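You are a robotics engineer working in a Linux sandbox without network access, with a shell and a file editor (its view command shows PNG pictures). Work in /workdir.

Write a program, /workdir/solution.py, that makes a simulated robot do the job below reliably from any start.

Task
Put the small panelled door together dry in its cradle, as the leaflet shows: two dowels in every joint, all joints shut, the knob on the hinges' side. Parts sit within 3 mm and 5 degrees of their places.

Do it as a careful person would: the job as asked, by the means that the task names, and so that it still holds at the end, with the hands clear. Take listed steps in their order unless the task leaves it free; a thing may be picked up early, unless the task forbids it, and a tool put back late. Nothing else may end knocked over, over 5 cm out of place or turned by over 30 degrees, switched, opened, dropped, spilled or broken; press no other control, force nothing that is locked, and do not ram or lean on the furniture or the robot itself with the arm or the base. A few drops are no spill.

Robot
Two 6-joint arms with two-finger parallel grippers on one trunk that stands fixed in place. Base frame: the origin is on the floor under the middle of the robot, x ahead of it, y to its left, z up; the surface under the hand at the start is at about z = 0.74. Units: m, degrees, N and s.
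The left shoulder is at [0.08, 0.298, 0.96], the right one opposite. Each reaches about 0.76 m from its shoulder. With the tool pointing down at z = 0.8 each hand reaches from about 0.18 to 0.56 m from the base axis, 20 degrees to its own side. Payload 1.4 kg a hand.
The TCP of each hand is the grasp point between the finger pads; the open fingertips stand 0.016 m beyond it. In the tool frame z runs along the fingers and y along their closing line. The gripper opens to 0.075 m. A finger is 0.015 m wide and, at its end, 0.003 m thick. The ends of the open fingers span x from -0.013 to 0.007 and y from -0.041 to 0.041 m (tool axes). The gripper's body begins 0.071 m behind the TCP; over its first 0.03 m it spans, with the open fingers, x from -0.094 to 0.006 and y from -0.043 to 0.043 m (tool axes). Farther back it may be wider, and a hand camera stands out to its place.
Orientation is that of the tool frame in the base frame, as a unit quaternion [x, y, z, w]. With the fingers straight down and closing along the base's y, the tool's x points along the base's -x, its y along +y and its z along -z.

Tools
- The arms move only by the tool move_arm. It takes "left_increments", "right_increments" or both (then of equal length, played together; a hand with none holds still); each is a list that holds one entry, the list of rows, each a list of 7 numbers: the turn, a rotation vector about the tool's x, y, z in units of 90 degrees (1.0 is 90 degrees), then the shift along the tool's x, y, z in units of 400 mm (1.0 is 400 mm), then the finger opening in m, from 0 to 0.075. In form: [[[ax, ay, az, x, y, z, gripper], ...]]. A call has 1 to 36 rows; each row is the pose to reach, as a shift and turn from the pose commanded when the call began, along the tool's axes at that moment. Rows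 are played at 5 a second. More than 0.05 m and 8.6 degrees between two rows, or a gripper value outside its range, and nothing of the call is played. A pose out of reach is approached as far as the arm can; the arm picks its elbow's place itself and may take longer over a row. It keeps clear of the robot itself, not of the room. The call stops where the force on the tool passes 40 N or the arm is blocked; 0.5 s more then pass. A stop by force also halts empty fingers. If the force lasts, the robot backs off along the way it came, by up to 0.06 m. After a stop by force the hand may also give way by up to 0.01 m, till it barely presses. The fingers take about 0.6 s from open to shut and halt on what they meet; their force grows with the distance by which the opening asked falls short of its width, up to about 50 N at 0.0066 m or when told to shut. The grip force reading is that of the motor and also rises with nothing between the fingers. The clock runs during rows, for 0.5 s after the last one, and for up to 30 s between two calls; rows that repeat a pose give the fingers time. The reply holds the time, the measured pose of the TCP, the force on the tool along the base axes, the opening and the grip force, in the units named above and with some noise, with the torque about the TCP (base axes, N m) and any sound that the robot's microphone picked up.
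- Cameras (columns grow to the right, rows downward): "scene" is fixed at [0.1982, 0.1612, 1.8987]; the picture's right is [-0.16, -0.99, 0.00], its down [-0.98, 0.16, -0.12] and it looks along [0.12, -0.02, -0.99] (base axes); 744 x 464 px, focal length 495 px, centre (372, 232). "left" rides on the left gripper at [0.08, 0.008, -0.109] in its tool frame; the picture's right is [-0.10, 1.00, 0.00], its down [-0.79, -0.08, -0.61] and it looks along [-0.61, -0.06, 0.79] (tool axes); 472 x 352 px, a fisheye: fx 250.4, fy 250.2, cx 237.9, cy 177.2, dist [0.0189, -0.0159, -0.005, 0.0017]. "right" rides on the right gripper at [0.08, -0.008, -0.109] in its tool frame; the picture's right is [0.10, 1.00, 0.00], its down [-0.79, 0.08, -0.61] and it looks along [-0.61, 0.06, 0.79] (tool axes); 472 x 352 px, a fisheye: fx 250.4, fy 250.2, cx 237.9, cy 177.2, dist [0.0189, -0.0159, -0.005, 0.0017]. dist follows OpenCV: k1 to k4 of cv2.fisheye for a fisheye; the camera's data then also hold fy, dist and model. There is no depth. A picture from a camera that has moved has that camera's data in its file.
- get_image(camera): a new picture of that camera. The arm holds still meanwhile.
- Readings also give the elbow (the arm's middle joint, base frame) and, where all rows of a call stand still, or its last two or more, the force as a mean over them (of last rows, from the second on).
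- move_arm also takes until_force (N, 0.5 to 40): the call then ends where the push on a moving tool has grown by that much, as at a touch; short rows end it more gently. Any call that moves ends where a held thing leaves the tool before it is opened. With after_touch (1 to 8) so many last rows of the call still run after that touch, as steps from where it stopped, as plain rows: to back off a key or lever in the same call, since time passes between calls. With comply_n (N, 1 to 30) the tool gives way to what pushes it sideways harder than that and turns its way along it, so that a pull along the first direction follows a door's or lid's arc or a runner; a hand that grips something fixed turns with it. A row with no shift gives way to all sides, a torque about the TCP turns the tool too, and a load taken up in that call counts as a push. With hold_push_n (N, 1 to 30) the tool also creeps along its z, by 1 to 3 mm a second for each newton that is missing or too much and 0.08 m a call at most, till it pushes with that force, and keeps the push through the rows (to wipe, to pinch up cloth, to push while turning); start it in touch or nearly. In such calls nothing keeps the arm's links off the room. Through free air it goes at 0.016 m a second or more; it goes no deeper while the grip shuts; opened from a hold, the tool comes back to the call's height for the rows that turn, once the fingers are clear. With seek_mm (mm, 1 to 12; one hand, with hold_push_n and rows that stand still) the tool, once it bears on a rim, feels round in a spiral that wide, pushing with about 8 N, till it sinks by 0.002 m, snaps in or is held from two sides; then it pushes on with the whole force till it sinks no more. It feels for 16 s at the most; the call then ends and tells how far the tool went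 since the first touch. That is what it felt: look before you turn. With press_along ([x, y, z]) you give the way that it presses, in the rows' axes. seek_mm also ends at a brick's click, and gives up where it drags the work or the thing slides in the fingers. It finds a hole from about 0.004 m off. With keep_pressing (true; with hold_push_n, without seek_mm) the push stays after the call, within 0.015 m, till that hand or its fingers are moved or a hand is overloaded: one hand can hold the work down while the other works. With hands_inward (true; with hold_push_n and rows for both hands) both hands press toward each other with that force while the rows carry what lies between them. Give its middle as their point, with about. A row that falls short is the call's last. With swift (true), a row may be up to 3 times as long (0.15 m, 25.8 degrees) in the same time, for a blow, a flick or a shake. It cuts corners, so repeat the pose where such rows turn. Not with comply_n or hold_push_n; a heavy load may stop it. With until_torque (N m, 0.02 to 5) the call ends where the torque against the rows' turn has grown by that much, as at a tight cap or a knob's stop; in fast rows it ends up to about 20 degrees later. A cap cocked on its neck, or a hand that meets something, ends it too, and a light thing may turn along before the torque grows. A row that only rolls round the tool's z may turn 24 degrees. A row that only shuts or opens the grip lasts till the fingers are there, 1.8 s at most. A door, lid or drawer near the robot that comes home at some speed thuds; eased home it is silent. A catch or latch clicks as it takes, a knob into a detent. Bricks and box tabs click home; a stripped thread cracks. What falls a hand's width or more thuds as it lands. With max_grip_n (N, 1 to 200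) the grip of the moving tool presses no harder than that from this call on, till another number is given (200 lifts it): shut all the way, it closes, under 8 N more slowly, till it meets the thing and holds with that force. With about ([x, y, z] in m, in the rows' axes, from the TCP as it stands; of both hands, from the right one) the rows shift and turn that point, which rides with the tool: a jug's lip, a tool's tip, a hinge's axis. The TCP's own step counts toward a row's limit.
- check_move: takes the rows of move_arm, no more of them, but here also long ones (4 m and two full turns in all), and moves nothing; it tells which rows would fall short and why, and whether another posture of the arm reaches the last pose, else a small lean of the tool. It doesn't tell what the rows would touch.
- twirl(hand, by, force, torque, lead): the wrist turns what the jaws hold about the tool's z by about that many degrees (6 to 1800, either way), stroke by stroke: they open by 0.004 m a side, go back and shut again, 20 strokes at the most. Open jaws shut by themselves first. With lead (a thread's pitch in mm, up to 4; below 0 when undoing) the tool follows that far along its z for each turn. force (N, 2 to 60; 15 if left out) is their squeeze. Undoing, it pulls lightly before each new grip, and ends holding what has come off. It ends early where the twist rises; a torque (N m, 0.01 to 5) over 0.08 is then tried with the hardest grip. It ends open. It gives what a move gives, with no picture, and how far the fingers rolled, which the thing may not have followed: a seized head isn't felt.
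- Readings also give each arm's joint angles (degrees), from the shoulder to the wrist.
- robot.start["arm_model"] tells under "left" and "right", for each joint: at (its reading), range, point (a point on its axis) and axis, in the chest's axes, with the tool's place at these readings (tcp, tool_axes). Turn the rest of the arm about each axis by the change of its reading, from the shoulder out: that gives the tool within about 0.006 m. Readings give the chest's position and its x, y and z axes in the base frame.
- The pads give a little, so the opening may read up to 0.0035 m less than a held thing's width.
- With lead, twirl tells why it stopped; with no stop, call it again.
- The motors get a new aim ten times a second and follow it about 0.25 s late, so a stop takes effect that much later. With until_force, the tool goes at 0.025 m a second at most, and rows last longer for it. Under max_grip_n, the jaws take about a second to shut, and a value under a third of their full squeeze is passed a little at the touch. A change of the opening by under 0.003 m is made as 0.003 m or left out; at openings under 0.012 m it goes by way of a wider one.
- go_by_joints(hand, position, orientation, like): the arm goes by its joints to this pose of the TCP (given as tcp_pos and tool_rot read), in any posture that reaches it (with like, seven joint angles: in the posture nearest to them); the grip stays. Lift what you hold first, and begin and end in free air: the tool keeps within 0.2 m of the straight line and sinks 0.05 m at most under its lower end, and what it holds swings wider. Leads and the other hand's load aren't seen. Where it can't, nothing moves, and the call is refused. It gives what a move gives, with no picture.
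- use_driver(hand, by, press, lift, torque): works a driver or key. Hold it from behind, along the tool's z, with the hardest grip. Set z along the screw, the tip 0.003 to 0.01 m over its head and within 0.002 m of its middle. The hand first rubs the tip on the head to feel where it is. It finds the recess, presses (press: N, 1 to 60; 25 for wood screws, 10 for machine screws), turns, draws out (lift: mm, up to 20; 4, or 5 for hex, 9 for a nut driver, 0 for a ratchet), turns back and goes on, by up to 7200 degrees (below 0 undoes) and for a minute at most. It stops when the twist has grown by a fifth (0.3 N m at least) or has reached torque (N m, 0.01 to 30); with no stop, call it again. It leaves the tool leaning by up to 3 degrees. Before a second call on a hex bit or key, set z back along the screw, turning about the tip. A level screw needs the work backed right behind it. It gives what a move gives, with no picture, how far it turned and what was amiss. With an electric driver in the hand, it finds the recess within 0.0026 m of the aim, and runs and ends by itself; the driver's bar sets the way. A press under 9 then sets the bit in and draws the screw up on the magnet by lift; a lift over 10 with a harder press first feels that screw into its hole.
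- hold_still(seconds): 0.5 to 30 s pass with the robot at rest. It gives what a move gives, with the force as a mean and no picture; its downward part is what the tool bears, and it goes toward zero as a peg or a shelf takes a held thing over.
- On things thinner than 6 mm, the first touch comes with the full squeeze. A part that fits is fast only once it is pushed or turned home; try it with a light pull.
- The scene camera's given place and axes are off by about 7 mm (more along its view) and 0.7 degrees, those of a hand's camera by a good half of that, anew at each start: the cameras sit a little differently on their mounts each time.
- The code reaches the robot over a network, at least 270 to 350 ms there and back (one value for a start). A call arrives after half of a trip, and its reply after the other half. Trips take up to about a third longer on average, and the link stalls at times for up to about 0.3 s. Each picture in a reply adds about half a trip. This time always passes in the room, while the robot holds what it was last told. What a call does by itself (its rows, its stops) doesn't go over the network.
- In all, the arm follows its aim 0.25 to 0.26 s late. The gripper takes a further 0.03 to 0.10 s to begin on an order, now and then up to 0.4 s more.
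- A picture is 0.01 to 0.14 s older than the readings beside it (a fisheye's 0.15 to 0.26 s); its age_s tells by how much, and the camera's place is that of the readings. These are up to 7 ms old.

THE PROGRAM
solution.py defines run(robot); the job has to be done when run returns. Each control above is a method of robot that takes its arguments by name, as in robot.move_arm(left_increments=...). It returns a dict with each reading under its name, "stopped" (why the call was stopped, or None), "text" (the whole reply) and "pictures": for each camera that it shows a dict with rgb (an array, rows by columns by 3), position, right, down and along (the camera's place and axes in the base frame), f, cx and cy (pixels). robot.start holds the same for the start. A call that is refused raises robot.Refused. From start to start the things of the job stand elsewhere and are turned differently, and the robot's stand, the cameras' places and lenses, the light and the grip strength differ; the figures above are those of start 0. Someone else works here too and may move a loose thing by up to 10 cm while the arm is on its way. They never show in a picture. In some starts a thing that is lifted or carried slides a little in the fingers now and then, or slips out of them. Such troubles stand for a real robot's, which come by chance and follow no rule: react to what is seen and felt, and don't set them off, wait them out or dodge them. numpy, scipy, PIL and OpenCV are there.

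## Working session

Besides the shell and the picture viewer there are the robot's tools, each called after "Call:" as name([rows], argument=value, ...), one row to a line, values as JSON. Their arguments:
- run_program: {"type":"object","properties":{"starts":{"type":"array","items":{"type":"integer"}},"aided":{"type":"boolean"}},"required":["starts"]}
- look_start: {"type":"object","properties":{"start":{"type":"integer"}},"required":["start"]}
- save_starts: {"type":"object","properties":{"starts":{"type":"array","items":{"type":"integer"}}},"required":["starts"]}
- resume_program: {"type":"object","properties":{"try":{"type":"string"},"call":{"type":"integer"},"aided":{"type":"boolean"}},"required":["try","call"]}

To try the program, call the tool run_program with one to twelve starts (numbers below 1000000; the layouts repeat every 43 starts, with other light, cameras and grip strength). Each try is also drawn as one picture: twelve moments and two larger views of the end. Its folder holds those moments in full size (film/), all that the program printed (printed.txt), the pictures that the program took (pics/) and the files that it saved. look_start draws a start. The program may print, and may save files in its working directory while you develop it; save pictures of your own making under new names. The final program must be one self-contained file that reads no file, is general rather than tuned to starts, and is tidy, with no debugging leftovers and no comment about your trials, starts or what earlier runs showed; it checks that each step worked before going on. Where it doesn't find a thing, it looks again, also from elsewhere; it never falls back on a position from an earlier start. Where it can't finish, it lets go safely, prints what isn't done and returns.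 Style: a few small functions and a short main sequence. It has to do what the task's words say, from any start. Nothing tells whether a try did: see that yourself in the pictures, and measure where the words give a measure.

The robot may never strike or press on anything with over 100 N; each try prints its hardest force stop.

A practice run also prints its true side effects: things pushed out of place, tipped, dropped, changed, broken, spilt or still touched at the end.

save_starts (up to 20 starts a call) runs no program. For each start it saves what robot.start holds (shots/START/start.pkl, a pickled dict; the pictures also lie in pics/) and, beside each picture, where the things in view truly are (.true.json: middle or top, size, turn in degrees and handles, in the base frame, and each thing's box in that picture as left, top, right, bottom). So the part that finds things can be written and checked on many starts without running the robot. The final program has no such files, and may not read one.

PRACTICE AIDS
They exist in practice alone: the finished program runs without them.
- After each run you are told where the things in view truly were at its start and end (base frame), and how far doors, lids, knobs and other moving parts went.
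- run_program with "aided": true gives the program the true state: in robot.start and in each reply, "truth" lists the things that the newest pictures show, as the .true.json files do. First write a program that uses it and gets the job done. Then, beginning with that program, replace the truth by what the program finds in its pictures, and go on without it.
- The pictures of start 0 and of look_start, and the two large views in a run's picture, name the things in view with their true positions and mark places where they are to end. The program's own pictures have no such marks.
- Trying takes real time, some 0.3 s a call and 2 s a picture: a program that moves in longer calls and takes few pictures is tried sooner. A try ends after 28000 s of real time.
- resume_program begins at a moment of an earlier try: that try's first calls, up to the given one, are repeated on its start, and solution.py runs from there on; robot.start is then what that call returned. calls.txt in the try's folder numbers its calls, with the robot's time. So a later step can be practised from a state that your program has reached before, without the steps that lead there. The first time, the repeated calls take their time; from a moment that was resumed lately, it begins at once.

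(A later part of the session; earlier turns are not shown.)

```bash
cd /workdir; cat src/c_hand.py; cat exp/dev.py exp/all.py exp/r.py
```

```text
# ---------------------------------------------------------------- a hand

# The model of an arm: foot (6), joint zeros (6), bending per N m (6), play (6), camera on its mount (6).
MODEL_GUESS = np.r_[0, 0, 0, 0, -0.8, 0, np.zeros(6), 0.05, 0.03, 0.05, 0.62, 0.75, 0.35, -0.12, 0, 0, 0, -0.03, 0, np.zeros(6)] * DEG
MODEL_SPREAD = np.r_[spread(60, 90, 3, 0.3, 0.5, 2), np.array([0.01, 2, 2, 2, 3, 1.5]) * DEG,
                     np.array([0.001, 0.05, 0.08, 0.3, 0.3, 0.1, 0.05, 0.02, 0.02, 0.03, 0.06, 0.06]) * DEG,
                     spread(4, 4, 9, 0.5, 0.5, 0.5)]
CAMERA_MOUNT = pose(ry(-37.75 * DEG) @ rz(90 * DEG), (0.0804, 0, -0.1094))
BENCH_GUESS = pose(p=(0.47, 0.08, 0.74))
JOINT_SCATTER = np.array([0.06, 0.03, 0.04, 0.07, 0.12, 0.15]) * DEG
PLAY = 0.14 * DEG
STIFFNESS = np.array([80, 80, 80, 10, 10, 10])
DESCENT_BIAS = np.array([0, 0.4, 0, 0, 0, 0]) * DEG
FLEX = np.array([0.05, 0.05, 0.07, 0.4, 0.6, 0.35]) * DEG
LASTING_PUSH = 8


class Hand:
    """An arm with its gripper and camera. Its readings are turned into true poses by a model fitted to pictures."""

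    def __init__(self, robot, side):
        self.robot, self.side, self.sign = robot, side, 1 if side == 'left' else -1
        self.foot = pose(p=(0.06, 0.3 * self.sign, 0.96))
        self.stand, self.spread = inv(BENCH_GUESS) @ self.foot, MODEL_SPREAD
        self.mount = pose(rz(self.sign * 5.65 * DEG)) @ CAMERA_MOUNT
        self.model, self.sightings, self.finger_fits = MODEL_GUESS, {}, []
        self.opening, self.lag, self.strain, self.q = 0.075, np.zeros(6), np.zeros(6), None
        self.load, self.tip, self.bias, self.adrift = None, np.zeros(3), DESCENT_BIAS, False
        self.read(robot.start)
        self.aim = self.q

    def read(self, reply):
        R = Rotation.from_quat(reply[f'{self.side}_tool_rot']).as_matrix()
        self.stands_at(pose(R, reply[f'{self.side}_tcp_pos']))
        self.reply, self.gap = reply, reply[f'{self.side}_opening']
        self.force = np.array(reply.get(f'{self.side}_mean force', reply[f'{self.side}_wrist_force']))

    def stands_at(self, reading):
        q = inverse(inv(self.foot) @ reading)
        if self.q is not None:
            self.lag = np.clip(self.lag + (q - self.q) / PLAY, -1, 1)
        self.q = q

    @staticmethod
    def bend(model, torques, lag):
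        """True joint angles less the read ones."""
        return model[6:12] + model[12:18] * torques + model[18:24] * lag

    @property
    def base(self):
        return self.stand @ twist(self.model[:6])

    @property
    def camera(self):
        return self.mount @ twist(self.model[24:])

    def tool_at(self, q):
        return self.base @ forward(q + self.bend(self.model, weight_torques(q), self.lag) + FLEX * self.strain)

    @property
    def tool(self):
        return self.tool_at(self.q)

    def joints_for(self, T):
        """The readings at which the tool truly has this pose."""
        q = inverse(inv(self.base) @ T)
        return q - self.bend(self.model, weight_torques(q), self.lag) - FLEX * self.strain

    def within_reach(self, T, pivot, most=50):
        """The readings for a pose that leans about a pivot as little as the arm needs, and that lean in degrees."""
        axis = np.cross(pivot - self.base[:3, 3], UP)
        for lean in sorted(np.arange(-most, most + 0.1, 0.5), key=abs):
            q = self.joints_for(turned(T, pivot, axis / length(axis) * lean * DEG))
            if room(q) > 1.5 * DEG:
                return q, abs(lean)
        return None, np.inf

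    def near(self, T):
        """The readings for a pose, leaning about the tip of what it holds if need be."""
        q, _ = self.within_reach(T, carry(T, self.tip))
        if q is None:
            raise NoWay(f'the {self.side} arm does not reach there')
        return q

    def gripper(self, T=None, opening=None):
        opening = self.gap if opening is None else opening
        return Thing('gripper', self.tool if T is None else T, round(opening / MM))

    def body(self, T, opening=None):
        """The gripper with the tool at a pose, and what it holds or else how it is at another opening."""
        return [self.gripper(T), Thing(self.load.kind, T @ self.load.T) if self.load else self.gripper(T, opening)]

    def lowest(self, T):
        return min(part.points()[:, 2].min() for part in self.body(T))

    def call(self, control, **arguments):
        """Uses a control of the robot. After a stop it is not known where the motors aim: the hand is adrift."""
        try:
            self.read(getattr(self.robot, control)(**arguments))
        except self.robot.Refused as refusal:
            raise Trouble(f'the robot refused a move: {refusal}') from None
        if self.load and self.opening == 0 and self.gap < 2 * MM:
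            kind, self.load, self.tip = self.load.kind, None, np.zeros(3)
            self.give_up_aim()
            raise Trouble(f'the {kind} has slipped from the fingers')
        if self.reply['stopped']:
            self.give_up_aim()
            raise Stopped(f"the {self.side} arm was stopped: {self.reply['stopped']}")

    def give_up_aim(self):
        self.aim, self.strain, self.adrift = self.q, np.zeros(6), True

    def regain_aim(self):
        """Rises into free air and sets the aim anew."""
        self.travel([self.near(shifted(self.tool, z * MM * UP)) for z in (20, 40, 60, 80)], 0.025)
        self.go_by_joints(self.aim)

    def play_rows(self, aims, step=0.048):
        """Moves through these joint angles, one row each, or more where they lie over a step apart."""
        joints, turn = [self.aim], min(step / 0.15, 8.4 * DEG)
        for aim in aims:
            way = offset(forward(joints[-1]), forward(aim))
            joints += list(np.linspace(joints[-1], aim, 2 + int(max(length(way[:3]) / step, length(way[3:]) / turn)))[1:])
        for first in range(1, len(joints), 36):
            back = inv(forward(self.aim))
            rows = [untwist(back @ forward(q)) for q in joints[first:first + 36]]
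            rows = [[*map(float, row[3:] / (90 * DEG)), *map(float, row[:3] / 0.4), float(self.opening)] for row in rows]
            self.call('move_arm', **{f'{self.side}_increments': [rows]})
            self.aim = joints[first:first + 36][-1]
        if not (self.strain.any() or self.adrift) and length(forward(self.aim)[:3, 3] - forward(self.q)[:3, 3]) > 45 * MM:
            self.give_up_aim()
            raise Stopped(f'the {self.side} arm does not follow')

    def travel(self, waypoints, step=0.04, rest=1):
        """Moves by the joints through the waypoints, in rows of at most step that ease in and out."""
        path, self.bias = [self.aim], DESCENT_BIAS
        if not waypoints:
            return
        for q in waypoints:
            path += list(np.linspace(path[-1], q, 5)[1:])
        poses = [forward(q) for q in path]
        moves = np.array([offset(a, b) for a, b in zip(poses, poses[1:])])
        need = np.r_[0, np.cumsum(np.maximum(length(moves[:, :3]) / step, length(moves[:, 3:]) / (8 * DEG)) + 1e-6)]
        share = np.linspace(0, 1, int(1.3 * need[-1]) + 2)[1:]
        share -= 0.29 * np.sin(2 * np.pi * share) / (2 * np.pi)
        joints = np.array([np.interp(share * need[-1], need, column) for column in np.array(path).T]).T
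        self.play_rows(list(joints) + [path[-1]] * rest)

    def glide(self, poses, step=8 * MM):
        """Moves slowly through poses that lie close together."""
        self.play_rows([self.near(T) + self.bias for T in [*poses, poses[-1]]], step)

    def steer(self, T, heights):
        """Comes down through heights in mm over a pose, and corrects the aim each time for sag and friction."""
        for height in heights:
            q = self.near(shifted(T, height * MM * UP))
            self.glide([shifted(T, height * MM * UP)])
            self.bias = self.bias + 0.5 * (q - self.q)
            log('      steer', height, (carry(self.tool, self.tip) - carry(self.tool_at(q), self.tip)) / MM, (self.q - q) / DEG)  # DEV

    def lower(self, T):
        """Comes down to a pose in ever smaller steps."""
        top = self.above(T) / MM
        for height in (max(top - 8, 8), *np.arange(top - 14, 11, -12), 8, 4, 1.5, 0, -0.5, -1):
            if self.above(T) > (max(height, 0) + 0.8) * MM:
                self.steer(T, [height])
            if self.above(T) > (height + 8) * MM:
                raise Trouble('the fingers have landed on something')

    def relax(self):
        """Stops pushing."""
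        if self.strain.any():
            self.strain = np.zeros(6)
            self.play_rows(list(np.linspace(self.aim, self.q, 6)[1:]))

    def pushing(self, T, force, sway=0 * UP):
        """The aim at which the tool, turned about its tip by a sway, pushes this tip down with a force at a pose.

        The joints are soft, so each is aimed as far ahead as its share of the push bends it.
        """
        T = shifted(T, -0.04 * MM * force * UP)
        tip = carry(T, self.tip)
        self.strain = force * (np.array([UP, np.cross(tip - T[:3, 3], UP)]) @ self.base[:3, :3]).ravel() @ jacobian(self.q)
        return self.near(turned(T, tip, sway)) - self.strain / STIFFNESS

    def press(self, T, force, sways=()):
        """Pushes down over a pose, rocking by the sways, and eases a hard push; returns how far above it the tip then is."""
        def ramp(a, b):
            return [*np.linspace(a, b, 3 + int(abs(b - a).max() / (3 * DEG)))[1:], b]

        if self.adrift:
            return self.above(T)
        level = shifted(T, self.above(T) * UP)
        full, *rocking = [self.pushing(level, force, sway) for sway in (0 * UP, *sways)]
        with suppress(Stopped):
            self.play_rows([*ramp(self.aim, full), *rocking, full, *ramp(full, self.pushing(level, min(force, LASTING_PUSH)))])
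        log('  press', force, len(sways), (carry(self.tool, self.tip) - carry(T, self.tip)) / MM, offset(T, self.tool)[3:] / DEG, self.force)  # DEV
        if force and length((carry(self.tool, self.tip) - carry(T, self.tip))[:2]) > 11 * MM:
            raise Trouble(f'the {self.load.kind} has strayed from its place')
        return self.above(T)

    def above(self, T):
        """How much higher the tip is than it would be at a pose."""
        return (carry(self.tool, self.tip) - carry(T, self.tip))[2]

    def go_by_joints(self, q):
        T = self.foot @ forward(q)
        self.call('go_by_joints', hand=self.side, position=T[:3, 3].tolist(),
                  orientation=Rotation.from_matrix(T[:3, :3]).as_quat().tolist())
        self.aim, self.adrift = q, False

    def parked(self):
        return inverse(pose(pointing(self.sign * 60 * DEG, 0), (0.08, 0.19 * self.sign, 0.04)))

    def set_opening(self, opening):
        self.opening = float(opening)
        self.play_rows([self.aim] * 2)

    def picture(self):
        picture = self.robot.get_image(camera=self.side)['pictures'][self.side]
        self.stands_at(camera_pose(picture) @ inv(self.mount))
        view = View(picture, self.tool @ self.camera, self.gripper())
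        view.stance = (*self.q, *weight_torques(self.q), *self.lag)
        return view

    def stands_beside(self, other):
        """Takes the bench's place over from the other arm."""
        self.stand = shifted(self.stand, other.model[:3] * (1, 1, 0))
        self.spread = np.r_[15 * MM, 15 * MM, MODEL_SPREAD[2:]]

    def predict(self, model, stance):
        """The poses of tool and camera that a model tells for the joints' readings, torques and lag."""
        q, torques, lag = np.reshape(stance, (3, 6))
        tool = self.stand @ twist(model[:6]) @ forward(q + self.bend(model, torques, lag))
        return tool, tool @ self.mount @ twist(model[24:])

    def expect(self, view):
        view.gripper.T, view.T = self.predict(self.model, view.stance)

    def fit_fingers(self, view):
        """Notes where the fingers show, which tells how the camera sits on its mount."""
        self.expect(view)
        fingers = Thing('gripper', view.gripper.T, view.gripper.opening)
        if not self.finger_fits:
            edges = fingers.shape.edges
            rim = 1.5 * MM * np.outer(np.sign(edges[:, 1] * edges[:, 0]), (0, 1, 0))
            outside, inside = (carry(fingers.T, edges[:, :3] + side * rim) for side in (1, -1))
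            light = cv2.GaussianBlur(np.log(view.rgb.max(-1).astype(np.float32) + 10), (0, 0), 1)
            shifts = product(range(-12, 13, 2), range(-12, 13, 2), range(-27, 28, 3))
            poses = np.array([view.T @ pose(p=np.array(shift) * MM) for shift in shifts])
            lit = [sample(light, view.project(p, poses)).mean(1) for p in (outside, inside)]
            fingers.T = view.T @ inv(poses[np.argmax(lit[0] - lit[1])]) @ fingers.T
        fit = align([fingers], [view], [], spread(5, 5, 9, 0.4, 0.4, 0.4), view.T)
        if fit.support > 0.65:
            self.finger_fits.append((inv(fit.move @ fingers.T) @ view.T, np.linalg.cholesky(fit.information / 4 + np.eye(6)).T))

    def sight(self, view, door):
        """Looks for the cradle in a view, as widely as the model is in doubt, and keeps what shows for the model."""
        self.expect(view)
        scatter = np.kron(np.eye(2), self.base[:3, :3]) @ jacobian(view.stance[:6])
        scatter[:3] += np.cross(scatter[3:].T, view.eye - view.gripper.at).T
        scatter = np.kron(np.eye(2), view.T[:3, :3].T) @ scatter * JOINT_SCATTER
        doubt = [100 * untwist(inv(view.T) @ self.predict(self.model + row / 100, view.stance)[1]) for row in self.doubts]
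        doubt = np.vstack([doubt, scatter.T])
        sigma = length(doubt.T)
        unsure = length(sigma[3:]) > 1 * DEG
        edges = np.vstack([view.open_edges(thing, door) for thing in CRADLE])
        if len(edges) < (250 if unsure else 30):
            return
        if unsure:
            view.move(inv(search(view, edges, view.T, np.linalg.cholesky(doubt.T @ doubt).T)) @ view.T)
        fit = locate(view, CRADLE, door, np.minimum(2 * sigma, spread(15, 15, 15, 3, 3, 3)), [(4, 3, 3, 2, 1.5)])
        log('  sight', sigma / UNIT, round(fit.support, 2), fit.samples)  # DEV
        if fit.support < (0.72 if unsure else 0.6):
            return self.expect(view)
        scatter = 2 * np.linalg.inv(fit.information + np.eye(6)) + scatter @ scatter.T
        self.sightings[view.stance] = view.T, np.linalg.inv(np.linalg.cholesky(scatter))

    def refit(self):
        def misfit(model):
            parts = [weight @ untwist(inv(T) @ self.predict(model, stance)[1])
                     for stance, (T, weight) in self.sightings.items()]
            parts += [weight @ untwist(inv(T) @ self.mount @ twist(model[24:])) for T, weight in self.finger_fits]
            parts = [part / (1 + part @ part / 20) ** 0.25 for part in parts]
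            return np.concatenate([*parts, (model - MODEL_GUESS) / self.spread])
        fit = least_squares(misfit, self.model, x_scale=MODEL_SPREAD, max_nfev=10)
        self.model = fit.x
        self.doubts = np.linalg.inv(np.linalg.cholesky(fit.jac.T @ fit.jac))

    def learn(self, view, door):
        """Fits the model anew, also to where the fingers and the cradle show in this view."""
        self.fit_fingers(view)
        self.refit()
        self.sight(view, door)
        self.refit()

    def review(self, views, door):
        """Goes over the views once more with the model as it now is."""
        for view in views:
            self.sight(view, door)
        self.refit()
        if len(self.sightings) < 3 or not self.finger_fits:
            raise Trouble(f'the {self.side} camera does not show the cradle well enough')
        for view in views:
            self.sight(view, door)


# ---------------------------------------------------------------- development harness
import pickle, time, sys, traceback, json, resource
LOG = open('log.txt', 'w')
UNIT = np.array([MM] * 3 + [DEG] * 3)
np.set_printoptions(precision=1, suppress=True, linewidth=200)
REC = None
LIMIT = 1400
def log(*a):
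    print(*[str(x).replace('\n', '') if isinstance(x, np.ndarray) else x for x in a], file=LOG, flush=True)

class Recorder:
    def __init__(self, robot, first=0):
        global REC
        self.robot, self.count, self.truth, self.time = robot, first, None, 0
        self.start, self.Refused, REC = robot.start, robot.Refused, self
    def __getattr__(self, name):
        def call(**kw):
            self.count += 1
            if self.count > LIMIT: raise RuntimeError('call limit')
            reply = getattr(self.robot, name)(**kw)
            self.truth, self.time = reply.get('truth', self.truth), reply.get('time', self.time)
            if 'truth' in reply and name == 'get_image': watch(reply['truth'])
            if reply.get('stopped') or 'ound' in reply.get('text', ''): log('   !!', self.count, reply.get('stopped'), [l for l in reply['text'].split('\n') if 'ound' in l])
            return reply
        return call

SEEN = []
NAMES = {'fluted dowel': 'dowel', 'twin-grooved rail': 'middle rail', 'plywood door panel': 'panel', 'slotted block': 'stand', 'dowel holder': 'rack'}
JOB = None
def watch(truth):
    for t in truth:
        kind, c = NAMES.get(t['name'], t['name']), np.array(t['centre'])
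        if kind in SHAPES and not any(k == kind and length(c - p) < 0.003 for k, p in SEEN):
            tips = [(h.foot @ forward(h.q))[:3, 3] for h in JOB.hands if h.load] if JOB else []
            if not any(length(c - p) < 0.12 for p in tips):
                if JOB and JOB.surveys: log('  truth new', REC.count, kind, c * 1000, t['yaw'], t['tilt'])
                SEEN.append((kind, c))
def compare(job):
    log('stock', [(t.kind[:3], *(t.at / MM).round().astype(int).tolist(), *([round(np.arccos(min(1, abs(t.T[2, 2]))) / DEG)] if abs(t.T[2, 2]) < .99 else [])) for t in job.loose], len(job.loose), 'dowels', sum(t.kind == 'dowel' for t in job.loose))

SNAPS = open('snaps.pkl', 'wb')
def snap(tag, view, things):
    ok, png = cv2.imencode('.png', view.rgb)
    pickle.dump(dict(tag=tag, call=REC.count, truth=REC.truth, things=[(t.kind, t.T.copy()) for t in things],
                     view=dict(rgb=png, T=view.T, focal=view.focal, centre=view.centre, fisheye=view.fisheye, gripper=(view.gripper.T, view.gripper.opening))), SNAPS)
    SNAPS.flush()

def checkpoint(job):
    th = lambda ts: [(t.kind, t.T, 0, t.shades) for t in ts]
    hands = [{k: v for k, v in h.__dict__.items() if k not in ('robot', 'reply', 'sightings', 'load')} | dict(sightings=list(h.sightings.items()), load=h.load and (h.load.kind, h.load.T)) for h in job.hands]
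    more = {k: v for k, v in job.__dict__.items() if k not in ('hands', 'busy', 'door', 'loose', 'steps')}
    pickle.dump(dict(hands=hands, busy=job.busy and job.busy.side, door=th(job.door[2:]), loose=th(job.loose), more=more), open(f'state_{REC.count}.pkl', 'wb'))
    log('== checkpoint', REC.count, 't=%.0f' % REC.time, 'rss', resource.getrusage(0).ru_maxrss // 1024, 'cpu %.0f' % time.process_time())

def restore(robot, run, call):
    S = pickle.load(open(f'/workdir/runs/{run}/state_{call}.pkl', 'rb'))
    job = Job(Recorder(robot, call))
    for h, d in zip(job.hands, S['hands']):
        h.__dict__.update(d); h.sightings = {(*v['q'], *v['torques'], *v['lag']) if isinstance(v, dict) else v: s for v, s in d.get('sightings', [])}; h.load = d['load'] and Thing(*d['load'])
        if h.side == S['busy']: job.busy = h
    job.door += [min(sum(job.steps, []), key=lambda g: length(g.at - T[:3, 3])) for _, T, *_ in S['door']]; job.loose = [Thing(*t) for t in S['loose']]
    job.surveys = 1; job.__dict__.update(S['more'])
    global JOB; JOB = job
    return job

def angles(T):
    z = T[:3, 2]; return 'yaw %.0f pitch %.0f' % (np.arctan2(-T[0, 1], T[1, 1]) / DEG, np.arctan2(-T[2, 0], -T[2, 2]) / DEG)
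def describe(m, goals):
    return f'MOVE @{REC.count} {m.hand.side} {m.thing.kind} {m.thing.at / MM} {angles(m.start)} -> {"" if m.goal in goals else "table "}{m.goal.at / MM} {angles(m.end)} cost {m.cost:.1f}'

def guarded(f):
    def run(robot):
        try:
            f(robot)
        except Exception:
            log(traceback.format_exc()); print(traceback.format_exc().splitlines()[-1])
    return run

@guarded
def run(robot):
    global JOB
    JOB = job = Job(Recorder(robot))
    work(job, 2)
    job.park()
    log('END', [[g.kind for g in s] for s in job.missing()]); print('missing', sum(map(len, job.missing())), 'surveys', job.surveys)

@guarded
def run(robot):
    job = restore(robot, RUN, CALL); job.stale = False
    work(job, 1)
    job.park()
    log('END', [[g.kind for g in s] for s in job.missing()]); print('missing', sum(map(len, job.missing())), 'surveys', job.surveys)
RUN, CALL = '036_start18', 613
```

```bash
cd /workdir; cat src/d_survey.py src/e_find.py
```

```text
# ---------------------------------------------------------------- the survey

HEADROOM = 0.165
# Where each hand looks from: a point on the bench, and the tool's yaw, pitch and roll in degrees.
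LOOKOUTS = {
    'left': [((0, 0), (-25, -10, 0)), ((0, -60), (-90, -5, 0)), ((0, 30), (-85, -15, 25)), ((-90, 60), (-50, -15, -12)),
             ((0, 20), (70, -25, 0)), ((60, 200), (0, 5, 10)), ((150, 120), (-35, 20, 0)),
             ((-60, 300), (-70, -15, -10)), ((-100, 330), (10, -25, 0)), ((120, 430), (20, 20, 0)),
             ((100, 300), (85, -10, -30)), ((-80, 470), (75, 0, 0)), ((60, 480), (60, 15, 0))],
    'right': [((0, -160), (20, -10, 0)), ((0, -60), (90, -5, 0)), ((20, -60), (85, -20, -25)),
              ((-90, -150), (45, -15, 12)), ((0, -330), (80, -20, -20)), ((150, -120), (35, 20, 0)),
              ((80, -280), (0, 5, -10)), ((-80, -380), (-15, -25, 0)), ((80, -480), (-25, 15, 0)),
              ((30, -330), (-80, -20, 20)), ((-100, -470), (-75, 0, 0)), ((30, -500), (-55, 10, 0))],
}


def lookout(hand, target, angles):
    """A pose that aims the camera at a point of the bench from above all things, or as near to that as the arm gets."""
    R, height = pointing(*angles * DEG), HEADROOM + 15 * MM
    sight = R @ (-0.5, 0, 0.866)
    eye = np.array([*target, 0]) * MM + sight * (height + 0.12) / sight[2]
    place = eye - R @ hand.mount[:3, 3]
    place[2] = max(place[2], height - (gripper_shape(75).points @ R[2]).min())
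    outward = (place - hand.base[:3, 3]) * (1, 1, 0)
    for back in sorted(np.arange(-0.2, 0.4, 0.01), key=abs):
        T = pose(R, place - back * outward / length(outward))
        if room(q := hand.joints_for(T)) > 4 * DEG and length(forward(q)[:2, 3]) > 0.15:
            return T
    raise NoWay(f'the {hand.side} arm does not reach its lookout')


# ---------------------------------------------------------------- finding things

class Space:
    """The cells above the table through which the views don't see its blue, and that no known thing fills."""
    CELL, CORNER, SIZE = 2.5 * MM, np.array([-252.5, -602.5, 5]) * MM, (230, 481, 24)

    def __init__(self, views, known):
        self.views, self.known, self.cells = views, [], np.indices(self.SIZE, np.int16).reshape(3, -1).T
        votes, self.slopes = np.zeros(len(self.cells), np.uint8), lru_cache(None)(View.slopes)
        for view in views:
            votes += self.look_up(view, view.warmth < 0.15)
            self.cells, votes = self.cells[votes < 2], votes[votes < 2]
        for thing in known:
            self.add(thing)

    def at_cells(self, measure):
        """A measure of points, taken at each cell."""
        parts = np.array_split(self.cells, 1 + len(self.cells) // 40000)
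        return np.concatenate([measure(part * self.CELL + self.CORNER) for part in parts])

    def look_up(self, view, mask):
        """What a mask over a view holds at each cell."""
        mask = mask.astype(np.uint8)
        return self.at_cells(lambda points: sample(mask, uv := view.project(points), cv2.INTER_NEAREST) * view.shows(uv))

    def add(self, thing):
        self.known.append(thing)
        self.cells = self.cells[self.at_cells(lambda points: distance(thing.solids(), points) > MM)]

    def guesses(self, kind, rests, least):
        """Of poses with these rotations and heights, those that strange wood fills best and surrounds least."""
        shape, wood = SHAPES[kind], np.zeros(self.SIZE, np.float32)
        votes = sum(self.look_up(view, view.strange_wood(self.known)) for view in self.views)
        wood[tuple(self.cells.T)] = 1 if kind == 'leaflet' else np.minimum(0.2 + votes / 10, 1)
        probes = np.random.default_rng(0).uniform(shape.points.min(0) - 0.01, shape.points.max(0) + 0.01, (20000, 3))
        depth = distance(shape.solids, probes)
        core, halo = probes[(depth < -2 * MM) & (depth > -0.01)], probes[(depth > 4 * MM) & (depth < 9 * MM)]
        rows, small = [], kind == 'dowel'
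        for k, (R, z) in enumerate(rests):
            cells = self.cells[self.cells[:, 2] == round(((z if small else 0.012) - self.CORNER[2]) / self.CELL)]
            cells = (cells if small else cells[~(cells[:, :2] % 2).any(1)]) * (1, 1, 0)
            shares = []
            for points in (core, halo):
                points = points @ R.T + (z - self.CORNER[2]) * UP
                points = points[(points[:, 2] > -2 * MM) & (points[:, 2] < (0.055 if small else 0.018))][:40]
                indices = (np.ravel_multi_index((cells + step).T, self.SIZE, 'clip') for step in np.round(points / self.CELL).astype(int))
                shares.append(sum(wood.flat[index] for index in indices) / len(points))
            fill, places = shares[0] - 0.6 * shares[1], cells * self.CELL + (*self.CORNER[:2], z)
            rows.append(np.c_[fill, np.full(len(cells), k), places][fill > least])
        rows = np.vstack(rows)
        rows = rows[np.argsort(-rows[:, 0])[:60000 if small else 2000]]
        poses = np.array([pose(R) for R, _ in rests])[rows[:, 1].astype(int)]
        poses[:, :3, 3] = rows[:, 2:]
        best = np.flatnonzero(self.borne(poses) | (not small))[:9000]
        match = np.concatenate([self.rate(kind, part, 1 if small else 3) for part in np.array_split(poses[best], 4)])
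        return poses[best][np.argsort(-least * rows[best, 0] - match)]

    def borne(self, poses):
        """Which of these dowels don't stand upright in the air or in a solid thing."""
        feet, borne = poses[:, :3, 3] - 20 * MM * UP, abs(poses[:, 2, 2]) < np.cos(7 * DEG)
        for thing in self.known:
            gap = distance(thing.solids(), feet + 2.5 * MM * UP)
            borne |= (distance(thing.solids(), feet - 2.5 * MM * UP) < 0) & ((gap > 0) | (thing.kind == 'rack'))
        return borne | (feet[:, 2] < 2.5 * MM)

    def rate(self, kind, poses, leeway):
        """How well the upper edges of a shape match the views at each of many poses."""
        edges, small = SHAPES[kind].edges[SHAPES[kind].edges[:, 2] > -12 * MM], kind == 'dowel'
        edges = edges[::1 + len(edges) // 50]
        total, count = 0, 2
        for view in self.views:
            turned = facing(kind, poses, view.eye)
            uv = view.project(carry(turned, edges[:, :3]))
            run = view.project(carry(turned, edges[:, :3] + 1e-4 * edges[:, 3:])) - uv
            match, weight = view.match(uv, run, self.slopes(view, leeway)).mean(1), view.shows(uv).mean(1)
            if small:
                tops = carry(turned, [(0, 0, 17 * MM)])[:, 0]
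                weight = view.clear(tops, self.known) * np.minimum(1, (0.3 / length(view.eye - tops)) ** 2)
                match *= weight * (sample(view.warmth, view.project(tops)) > 0.6)
            total, count = total + match, count + weight
        return total / count

    def best_fit(self, kind, T):
        """A thing fitted to the views from this pose and from the likeliest ones near it, with its support."""
        freedom = spread(3, 3, 3, 8, 8, 8) if kind == 'dowel' else spread(5, 5, 0, 0, 0, 8 if kind.endswith('rail') else 2)
        best, random = (0, Thing(kind, T)), np.random.default_rng(0)
        for _ in range(4):
            thing = Thing(kind, T)
            for reaches in ((4, 3, 3), (3, 2, 1.5)):
                fit = refine(thing, self.views, self.known, freedom, reaches)
            best = max(best, (fit.support * (fit.samples > 80), thing), key=lambda pair: pair[0])
            if not 0.25 < best[0] < 0.68 or not self.plausible(best[1]):
                break
            centre = pose(p=best[1].at)
            near = centre @ twists(0.7 * freedom * random.normal(size=(400, 6))) @ inv(centre) @ best[1].T
            T = near[np.argmax(self.rate(kind, near, 1))]
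        return best

    def find(self, kind, rests, total, wood=0.3, support=0.45):
        """Looks for things of a kind until so many are known; returns the new ones."""
        found, missing = [], total - sum(thing.kind.endswith(kind) for thing in self.known)
        poses = self.guesses(kind, rests, wood) if missing > 0 else []
        for _ in range(missing + 6):
            if len(found) == missing or not len(poses):
                break
            score, thing = self.best_fit(kind, poses[0])
            good = score > support and self.plausible(thing)
            log('   ', kind, thing.at / MM, 'tilt %.0f' % (np.arccos(abs(thing.T[2, 2]).clip(0, 1)) / DEG), round(score, 2), 0, self.rate(kind, thing.T[None], 1)[0], good)  # DEV
            if good:
                found.append(thing)
                self.add(thing)
                poses = poses[distance(thing.solids(), poses[:, :3, 3]) > 4.5 * MM]
            else:
                poses = poses[length(poses[:, :3, 3] - poses[0, :3, 3]) > 7 * MM]
        return found

    def plausible(self, thing):
        body = 0.8 * thing.points() + 0.2 * thing.at
        depth = min(np.percentile(distance(t.solids(), body), 50 if t.kind == 'rack' else 10) for t in self.known)
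        return min(depth, body[:, 2].min() + MM) > 0 and (thing.kind != 'dowel' or self.borne(thing.T[None]) & (self.rate('dowel', thing.T[None], 1) > 0.16))


def refine(thing, views, others, sigma, reaches=(4, 3, 2, 1.5)):
    """Moves a thing to where the views show it, by about sigma in the bench's axes."""
    fit = align([thing], views, others, sigma, pose(p=thing.at), reaches)
    thing.T = fit.move @ thing.T
    return fit


def resting(kind, yaws, R=np.eye(3)):
    """Rotations and heights of a shape that rests on the table."""
    return [(rz(yaw * DEG) @ R, -(SHAPES[kind].points @ R[2]).min()) for yaw in yaws]


HALF_TURN = pose(rz(np.pi))
UPRIGHT_DOWELS = [(np.eye(3), z * MM) for z in (20, 26, 30, 42)]
FALLEN_DOWELS = resting('dowel', range(0, 180, 15), ry(90 * DEG)) + [
    (rz(yaw * DEG) @ ry(tilt * DEG), z * MM) for tilt, heights in ((70, (12, 20, 28)), (50, (15, 22, 30)), (25, (20, 28)))
    for z in heights for yaw in range(0, 360, 20)]
FALLEN_RAILS = resting('rail', range(0, 180, 6), ry(90 * DEG)) + resting('rail', range(0, 180, 6), rx(90 * DEG))


def groove_shade(rail, side, shift, views, others):
    """How much darker than beside it a rail is where it may have a groove, if that lies aside by a shift in mm."""
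    spots = np.array([(shift, side * 22, z) for z in (-55, 55)] + [(shift, side * 25, z) for z in (-20, 10, 40)]) * MM
    normals = np.array([-UP, UP] + [(0, side, 0)] * 3) @ rail.T[:3, :3].T
    rows = [carry(rail.T, spots + (x * MM, 0, 0)) for x in (-7, 0, 7)]
    shade, count = 0, 1e-9
    for view in views:
        sight = view.eye - rows[1]
        weight = (normals * sight).sum(1).clip(0) ** 2 / length(sight) ** 6
        weight *= np.all([view.clear(row, [t for t in others if t is not rail]) for row in rows], axis=0)
        one, middle, other = (sample(view.tones, view.project(row))[:, 0] for row in rows)
        shade, count = shade + weight @ (1 - middle / np.minimum(one, other)).clip(-0.2), count + weight.sum()
    return shade / count


def note_grooves(rail, views, others):
    """Notes for both narrow sides of a rail the darkest groove that has been seen there."""
    shades = [max(groove_shade(rail, side, shift, views, others) for shift in (-2.5, 0, 2.5)) for side in (1, -1)]
    log('    grooves', np.array(shades))  # DEV
    rail.shades = np.maximum(rail.shades, shades)


def name_rails(rails, door):
    """The rail whose sides are most alike is the middle one; the others are turned to have the groove along their y."""
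    middle = max(rails, key=lambda rail: min(rail.shades) - max(rail.shades) / 2, default=None)
    for rail in rails:
        rail.kind = 'middle rail' if rail is middle and RAILS[1] not in door else 'end rail'
        if rail.kind == 'end rail' and rail.shades[1] > rail.shades[0]:
            rail.T, rail.shades = rail.T @ HALF_TURN, rail.shades[::-1]


def square_up(dowel):
    """Turns a dowel about its axis so that its y is level; one that about stands or lies is taken to do so."""
    axis = dowel.T[:3, 2] * np.copysign(1, dowel.T[2, 2])
    tilt = np.arccos(min(axis[2], 1))
    tilt = 0 if tilt < 7 * DEG else 90 * DEG if tilt > 83 * DEG else tilt
    lying = tilt == 90 * DEG and dowel.at[2] < 8 * MM
    dowel.T = pose(rz(np.arctan2(axis[1], axis[0])) @ ry(tilt), (*dowel.at[:2], 5 * MM if lying else dowel.at[2]))


def take_stock(views, door, earlier):
    """The loose things that the views show. Those known from earlier are first sought where they were."""
    space = Space(views, door)
    for thing in earlier:
        support, found = space.best_fit(thing.kind, thing.T)
        thing = replace(thing, T=found.T)
        gone = sum(view.misses(thing, space.known) for view in views) > 1
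        log('    earlier', thing.kind, thing.at / MM, round(support, 2), gone)  # DEV
        if support > 0.35 and not gone and space.plausible(thing):
            space.add(thing)
    space.find('leaflet', resting('leaflet', range(-20, 21, 2)), 1)
    space.find('rack', resting('rack', range(0, 180, 3)), 1)
    for stile in space.find('knob stile', resting('knob stile', range(0, 360, 2)), 1):
        knobs = [carry(stile.T, [(side * 27 * MM, y * MM, 0) for y in (-5, 0, 5)]) for side in (-1, 1)]
        seen = [sum((sample(view.warmth, view.project(knob)) > 0.15) | ~view.clear(knob, []) for view in views) for knob in knobs]
        log('    knob', seen)  # DEV
        if seen[1].sum() > seen[0].sum():
            stile.T = stile.T @ HALF_TURN
    space.find('stand', resting('stand', range(0, 180, 3)), 1)
    for stand, side in product([t for t in space.known if t.kind == 'stand'], (-1, 1)):
        panel = Thing('panel', stand.T @ pose(p=(0, side * 60 * MM, 52 * MM)))
        fit = refine(panel, views, space.known, spread(2, 2, 0.3, 1, 1, 1))
        log('    panel', round(fit.support, 2), fit.samples)  # DEV
        if fit.support > 0.35 and all(length(panel.at - t.at) > 20 * MM for t in space.known):
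            space.add(panel)
    space.find('rail', resting('rail', range(0, 180, 10)), 3)
    space.find('rail', FALLEN_RAILS, 3)
    for rests, wood, support in ((UPRIGHT_DOWELS, 0.05, 0.55), (FALLEN_DOWELS, 0.45, 0.33), (UPRIGHT_DOWELS, 0.3, 0.55)):
        space.find('dowel', rests, 12, wood, support)
    loose = space.known[len(door):]
    for thing in loose:
        if thing.family == 'rail':
            note_grooves(thing, views, space.known)
        elif thing.kind == 'dowel':
            square_up(thing)
    name_rails([thing for thing in loose if thing.family == 'rail'], door)
    return loose


def seen_in_door(part, views, things):
    """A part of the door as the views show it: as it should be if they hardly show it, None if it is gone."""
    seen, pivot = Thing(part.kind, part.T), pose(p=part.at)
    others = [seen if t is part else t for t in things]
    view = max(views, key=lambda view: len(view.open_edges(seen, others)))
    edges = view.open_edges(seen, others)
    if len(edges) < 12:
        return seen
    rise, tilt = {'panel': (15, 0.2), 'stile': (10, 2)}.get(part.family, (5, 0.2))
    move = search(view, edges, pivot, np.diag(spread(0, 0, rise, tilt, 0, 0))[2:4])
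    sigma = spread(0.5, 0.5, 10, tilt, 0.2, 0.3)
    fit = max((align([seen], views, others, sigma, pivot, move=move) for move in (np.eye(4), move)),
              key=lambda fit: fit.support - 0.1 * (abs(fit.move[2, 3]) > 2 * MM))
    seen.T = fit.move @ seen.T
    log('  seen', part.kind, part.at[1:] / MM, round(move[2, 3] / MM, 1), offset(part.T, seen.T) / UNIT, round(fit.support, 2), fit.samples)  # DEV
    return seen if fit.support > 0.2 else None
```

```bash
cd /workdir; cat src/f_plan.py
```

```text
# ---------------------------------------------------------------- planning

def in_door(kind, y, z, T=np.eye(4)):
    return Thing(kind, shifted(T, np.array([0, y, z]) * MM))


LOWER_DOWELS, UPPER_DOWELS = ([in_door('dowel', y, z) for y in HOLES] for z in (STILE_TOP, RAIL_TOP))
RAILS = [in_door('end rail', -125, 100), in_door('middle rail', 0, 100), in_door('end rail', 125, 100, HALF_TURN)]
PANELS = [in_door('panel', y, 99) for y in (-62.5, 62.5)]


class Surroundings:
    """The table and things that a hand has to keep clear of."""

    def __init__(self, things):
        self.parts = [(t.points(), t.solids()) for t in things]
        self.bounds = np.array([(points.min(0), points.max(0)) for points, _ in self.parts])

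    def near(self, points, margin):
        near = (points.min(0) - margin < self.bounds[:, 1]) & (self.bounds[:, 0] < points.max(0) + margin)
        return [self.parts[k] for k in np.flatnonzero(near.all(1))]

    def gap(self, thing, table=-1.5 * MM):
        points, solids = thing.points(), thing.solids()
        gaps = [points[:, 2].min() - table, 30 * MM]
        for their_points, their_solids in self.near(points, 30 * MM):
            gaps += [distance(their_solids, points).min(), distance(solids, their_points).min()]
        return min(gaps)

    def gripper_gap(self, hand, T, opening, table=-1.5 * MM):
        """The gap to the gripper at a pose, also as the robot reads it: it keeps that pose off its own trunk."""
        gap = self.gap(hand.gripper(T, opening), table)
        if (T[:3, 3] - hand.base[:3, 3])[0] < 0.25:
            gap = min(gap, TRUNK.gap(hand.gripper(hand.foot @ forward(hand.joints_for(T)), opening), -1) - 2 * MM)
        return gap

    def arm_gap(self, hand, q):
        """The gap to the wrist and the forearm."""
        _, _, elbow, wrist, centre, _ = carry(hand.base, links(q)[1])
        points = np.vstack([np.linspace(centre, wrist, 3), np.linspace(wrist, elbow, 7)])
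        return min([30 * MM] + [distance(solids, points).min() - 42 * MM for _, solids in self.near(points, 70 * MM)])

    def hides(self, point, eye):
        return any(hidden(eye, point[None], solids, 0)[0] for _, solids in self.near(np.array([point, eye]), 0))


TRUNK = Surroundings([Thing('trunk', np.eye(4))])


@dataclass(eq=False)
class Grip:
    """The tool's pose in a thing's frame, the thing's width, how unhandy that is, and how short of home it lets go.

    A slanting grip needs slack between the open fingers, and gives the thing a tipping as they shut.
    """
    T: np.ndarray
    width: float
    cost: float
    short: float = 0.0
    slack: float = 0.0
    tipping: np.ndarray = field(default_factory=pose)


def make_grip(point, yaw, pitch, width, cost, pad=(0, 0, 0)):
    """The grip that lays a point of the pads on a point of the thing, in mm and degrees."""
    R = pointing(yaw * DEG, pitch * DEG)
    return Grip(pose(R, (point - R @ pad) * MM), width * MM, cost)


def panel_grips():
    """Grips for a panel, the better if its lower corner shows. One that would meet the rails lets it slide the last bit."""
    rails = Surroundings(RAILS)
    for pitch, y, depth in product(range(-40, 41, 8), range(-24, 25, 12), (15, 30, 42, 55)):
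        grip = make_grip((0, y, 60 - depth), 90, pitch, 5, abs(pitch - 8) / 30 + depth / 30 + abs(y) / 40)
        _, down, along = carry(inv(grip.T @ CAMERA_MOUNT), (0, -43 * MM, -60 * MM))
        grip.cost += max(0, np.arctan2(-down, along) / DEG - 36) / 2
        if distance(gripper_shape(5).solids[6:] @ inv(grip.T), SHAPES['panel'].points).min() > 1.5 * MM:
            for short in (0, 10, 18, 26, 34):
                if rails.gap(Thing('gripper', shifted(PANELS[0].T @ grip.T, short * MM * UP), 13)) > 2.5 * MM:
                    yield replace(grip, cost=grip.cost + (2 + short / 15) * bool(short), short=short * MM)
                    break


def slanting_grip(y, way):
    """A grip for a stile that lies close to something: the fingers tip it away, over its lower edge."""
    tipping = turned(np.eye(4), np.array([way * 12, 0, -22.5]) * MM, (0, way * 22 * DEG, 0))
    return replace(make_grip((0, y, 16), np.sign(y) * 90, 0, 24, WEAK), slack=23 * MM, tipping=tipping)


# Grips that cost this much serve only to move things about on the table.
WEAK = 8
RAIL_SIDES = ((0, 50), (90, 24), (180, 50), (270, 24))
GRIPS = {
    'dowel': [make_grip((0, 0, 12), 0, p, 10, abs(p - 20) / 15, (0, 0, 9)) for p in (20, 8, 32, 44, -5, -20)]
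    + [make_grip((0, 0, 10), 0, 53, 10, 5, (0, 0, 12.5)), make_grip((0, 0, 12), 0, -46, 10, 6, (3.5, 0, 13.5))]
    + [make_grip((0, 0, z), 0, p, 10, WEAK, (2, 0, 12.5)) for p, z in [(60, 16), *product((70, 90, -70), (0, 13))]],
    'rail': [make_grip((0, 0, 42), yaw, p, width, abs(p - 15) / 15 + (width < 30), (-3, 0, 0))
             for yaw, width in RAIL_SIDES for p in (15, 0, 28, 40, 52, 64, -15, -46)]
    + [make_grip((0, 0, z), yaw, p, width, WEAK, (x, 0, 8)) for yaw, width in RAIL_SIDES
       for p, x, z in ((90, 0, 0), (64, -3, 42), (70, -3, 42), (0, 5, 44), (0, 11, 44))],
    'panel': list(panel_grips()),
    'stile': [make_grip((0, side * y, 2), side * 90, p, 24, abs(p) / 30 + y / 20)
              for side in (1, -1) for p in range(-45, 46, 15) for y in (26, 38, 50)]
    + [slanting_grip(y, way) for y in (-26, 26) for way in (1, -1)],
}
FLIPS = [np.eye(4), pose(ry(np.pi))]
SYMMETRIES = {
    'dowel': np.array([flip @ pose(rz(yaw * DEG)) for flip in FLIPS for yaw in range(0, 360, 15)]),
    'end rail': np.array(FLIPS),
    'middle rail': np.array(FLIPS + [HALF_TURN @ flip for flip in FLIPS]),
    'panel': np.array([np.eye(4), HALF_TURN]),
    'knob stile': np.array([np.eye(4)]),
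}
RESTS = {
    'dowel': [resting('dowel', [0]), resting('dowel', range(0, 180, 45), ry(90 * DEG))],
    'rail': [resting('rail', range(0, 360, 45)), resting('rail', range(0, 360, 45), ry(90 * DEG))],
    'panel': [],
    'stile': [resting('knob stile', range(0, 360, 20))],
}


def approach_cost(hand, T, thing, opening, around, way, short):
    """How unhandy it is to bring the gripper straight down from a way above a pose at a thing to short of it."""
    pivot = thing.foot() + way * UP
    top, lean = hand.within_reach(shifted(T, (way + 4 * MM) * UP), pivot, 9 if thing.kind == 'panel' else 3)
    if top is None:
        return np.inf
    gap = around.arm_gap(hand, hand.joints_for(T))
    for height in np.linspace(short, way + 20 * MM, 4):
        gap = min(gap, around.gripper_gap(hand, shifted(T, height * UP), opening))
        if gap < 0.5 * MM:
            return np.inf
    return lean + 8 * MM / gap + 4 * around.hides(pivot + 5 * MM * UP, (hand.tool_at(top) @ hand.camera)[:3, 3])


def best_approach(hand, thing, hold, opening, around, way, short=0.0):
    """The cost and pose of the handiest way to bring the tool to a pose in a thing's frame."""
    poses = thing.T @ SYMMETRIES[thing.kind] @ hold
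    q = inverse(inv(hand.base) @ poses) - hand.model[6:12]
    costs = 6 * DEG / room(q).clip(1e-6) + (q[:, 4] ** 2 + 0.4 * q[:, 5] ** 2) + 20 * poses[:, 2, 1] ** 2
    costs += ((-45 * DEG - q[:, 2]).clip(0) / (10 * DEG)) ** 2
    costs[(room(q) < 2 * DEG) | (poses[:, 2, 2] > -0.3) | (abs(poses[:, 2, 1]) > 0.4)] = np.inf
    best = np.inf, None
    for k in np.argsort(costs):
        if costs[k] >= best[0]:
            break
        cost = costs[k] + approach_cost(hand, poses[k], thing, opening, around, way, short)
        best = min(best, (cost, poses[k]), key=lambda pair: pair[0])
    return best


@dataclass
class Move:
    """A hand takes a thing in a grip and brings it to a pose."""
    cost: float = np.inf
    hand: Hand = None
    thing: Thing = None
    grip: Grip = None
    start: np.ndarray = None
    end: np.ndarray = None
    goal: Thing = None


WAY_IN = {'dowel': 20 * MM, 'rail': 20 * MM, 'panel': 116 * MM, 'stile': 20 * MM}
WAY_OUT = {'dowel': 20 * MM, 'rail': 20 * MM, 'panel': 30 * MM, 'stile': 20 * MM}


class Planner:
    """Plans moves among things as they now stand."""

    def __init__(self, hands, things):
        self.hands, self.things = hands, things
        self.around = lru_cache(None)(lambda moved: Surroundings([t for t in things if t is not moved]))
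        self.take, self.put = lru_cache(None)(self.take), lru_cache(None)(self.put)

    def take(self, hand, thing, grip):
        return best_approach(hand, thing, grip.tipping @ grip.T, grip.width + grip.slack + 10 * MM, self.around(thing),
                             WAY_OUT[thing.family])

    def put(self, hand, goal, grip):
        return best_approach(hand, goal, grip.T, max(grip.width + 6 * MM, 13 * MM), self.around(None),
                             WAY_IN[goal.family], grip.short)

    def holds(self, grips):
        return product(sorted(grips, key=lambda grip: grip.cost), self.hands)

    def in_place(self, thing, grips=None, goal=None):
        """The handiest way to take hold of a thing where it is."""
        best = Move()
        for grip, hand in self.holds(grips or GRIPS[thing.family]):
            if grip.cost + 0.5 > best.cost:
                break
            take, start = self.take(hand, thing, grip)
            if grip.cost + take < best.cost:
                best = Move(grip.cost + take, hand, thing, grip, start, start, goal)
        return best

    def direct(self, thing, goal, limit=WEAK):
        """The handiest move of a thing to a goal, in a grip that costs less than a limit."""
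        best = Move()
        for grip, hand in self.holds(GRIPS[thing.family]):
            if grip.cost + 1 > min(best.cost, limit):
                break
            take, start = self.take(hand, thing, grip)
            if grip.cost + take < best.cost:
                put, end = self.put(hand, goal, grip)
                if grip.cost + put + take < best.cost:
                    best = Move(grip.cost + put + take, hand, thing, grip, start, end, goal)
        return best

    def free_places(self, thing, rests):
        """The thing as it could rest on the table, beginning with the places that both arms reach best."""
        chest = self.hands[0].base @ inv(self.hands[0].foot)
        spots = carry(chest, [(x, y, 0.74) for x in np.arange(0.26, 0.52, 0.03) for y in np.arange(-0.48, 0.49, 0.04)])
        for spot, (R, z) in product(sorted(spots, key=lambda spot: length(spot - carry(chest, (0.35, 0, 0.74)))), rests):
            place = Thing(thing.kind, pose(R, (*spot[:2], z)))
            if place.points()[:, 0].min() > -0.24 and self.around(thing).gap(place, -np.inf) > 25 * MM:
                yield place

    def aside(self, move):
        """The move that brings what a hand holds back to where it was, or else to a free place."""
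        grip = replace(move.grip, T=inv(move.hand.load.T))
        for place in [move.thing, *self.free_places(move.thing, sum(RESTS[move.thing.family], []))]:
            cost, end = self.put(move.hand, place, replace(grip, short=0))
            if cost < 25:
                return replace(move, end=end, goal=place)
        raise NoWay(f'there is no room for the {move.thing.kind}')

    def roundabout(self, thing, goals, coming=()):
        """The move to a place on the table from which a thing gets on best, when other things have come."""
        others, best, least = [t for t in self.things if t is not thing], Move(), np.inf
        now, later = Planner(self.hands, others), Planner(self.hands, [*others, *coming])
        for rests in RESTS[thing.family]:
            for place in islice(self.free_places(thing, rests), 25 * len(rests)):
                move = now.direct(thing, place, least)
                if move.cost < least:
                    onward = min(later.direct(place, goal, min(least - move.cost, WEAK)).cost for goal in goals)
                    onward = min(onward, 40 + min(later.in_place(place).cost, 30))
                    if move.cost + onward < least:
                        best, least = move, move.cost + onward
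            if best.hand:
                break
        return best


def next_move(hands, things, loose, goals):
    """The handiest move of a loose part to one of the goals, else towards them.

    Parts that the rails and panels would shut in go first, and dowels of that sort are moved away in time.
    """
    if sum(thing.family == goals[0].family for thing in loose) < len(goals):
        raise Trouble(f'a {goals[0].family} is missing')
    coming = [part for part in RAILS + PANELS if part not in things]
    now, later = Planner(hands, things), Planner(hands, things + coming)
    urge = {t: min(later.in_place(t).cost, 40) for t in loose if t.family in ('dowel', goals[0].family)}
    if goals == RAILS:
        for dowel in (t for t in urge if t.kind == 'dowel' and urge[t] > now.in_place(t).cost + 6):
            if (move := now.roundabout(dowel, UPPER_DOWELS[::2], coming)).hand:
                return move
    pairs = [(thing, goal) for thing in urge for goal in goals if thing.kind == goal.kind]
    def rank(move):
        if goals[0].kind != 'panel' or move.hand is None:
            return move.cost - 2 * urge.get(move.thing, 0)
        then = Planner(hands, [t for t in things if t is not move.thing] + [move.goal])
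        return move.cost + min([99] + [then.direct(t, goal).cost for t, goal in pairs if t != move.thing and goal != move.goal])

    move = min((now.direct(*pair) for pair in pairs), default=Move(), key=rank)
    for thing in sorted(dict(pairs), key=urge.get):
        if move.hand is None:
            move = now.roundabout(thing, [goal for goal in goals if goal.kind == thing.kind])
    if move.hand is None:
        raise NoWay(f'no {goals[0].family} is within reach')
    return move


def route(hand, goal, around, height, opening):
    """Three legs of readings that lead to a pose: straight up, across at a height or over what is higher, and down."""
    def gap(q):
        return min(around.arm_gap(hand, q), *map(around.gap, hand.body(hand.tool_at(q), opening)))

    def rise(T, margin):
        """How far a pose must rise to be clear."""
        lift = max(0, height - hand.lowest(T))
        while gap(q := hand.near(shifted(T, lift * UP))) < margin or hand.lowest(hand.tool_at(q)) < height - 3 * MM:
            lift += 10 * MM
        return lift

    def climb(T, lift):
        return [hand.near(shifted(T, z * UP)) for z in np.linspace(0, lift, 2 + int(lift / (20 * MM)))]

    ends, ways = (hand.tool, goal), []
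    lifts = np.array([rise(T, 12 * MM) for T in ends])
    first, last = (hand.near(shifted(T, lift * UP)) for T, lift in zip(ends, lifts))
    shares = np.linspace(0, 1, 4 + int(abs(last - first).max() / (4 * DEG)))
    for inward in (0, 0.06, 0.12, 0.18):
        with suppress(NoWay):
            poses = [shifted(hand.tool_at(first + share * (last - first)), (-inward * np.sin(np.pi * share), 0, 0))
                     for share in shares]
            more = np.r_[0, [rise(T, 29 * MM if abs(last - first).max() > 8 * DEG else 10 * MM) for T in poses[1:-1]], 0]
            more = ndimage.maximum_filter1d(more, 3)
            across = np.array([hand.near(shifted(T, lift * UP)) for T, lift in zip(poses, more)])
            least = min(map(gap, np.vstack([across, (across[1:] + across[:-1]) / 2])))
            log('    route', inward, lifts / MM, more / MM, 'least %.0f' % (least / MM))  # DEV
            radii = [length(forward(q)[:2, 3]) for q in across]
            if least > 8 * MM and min(radii) > min(0.135, radii[0], radii[-1]) - 5 * MM:
                ways.append((more.max() + inward / 2, more[[0, -1]] + lifts, across))
                if more.max() < 35 * MM:
                    break
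    if not ways:
        raise NoWay(f'the {hand.side} hand has no free way')
    _, lifts, across = min(ways, key=lambda way: way[0])
    up, down = (climb(T, lift) if lift > MM else [] for T, lift in zip(ends, lifts))
    return up[1:], list(across[1:]), down[-2::-1]
```

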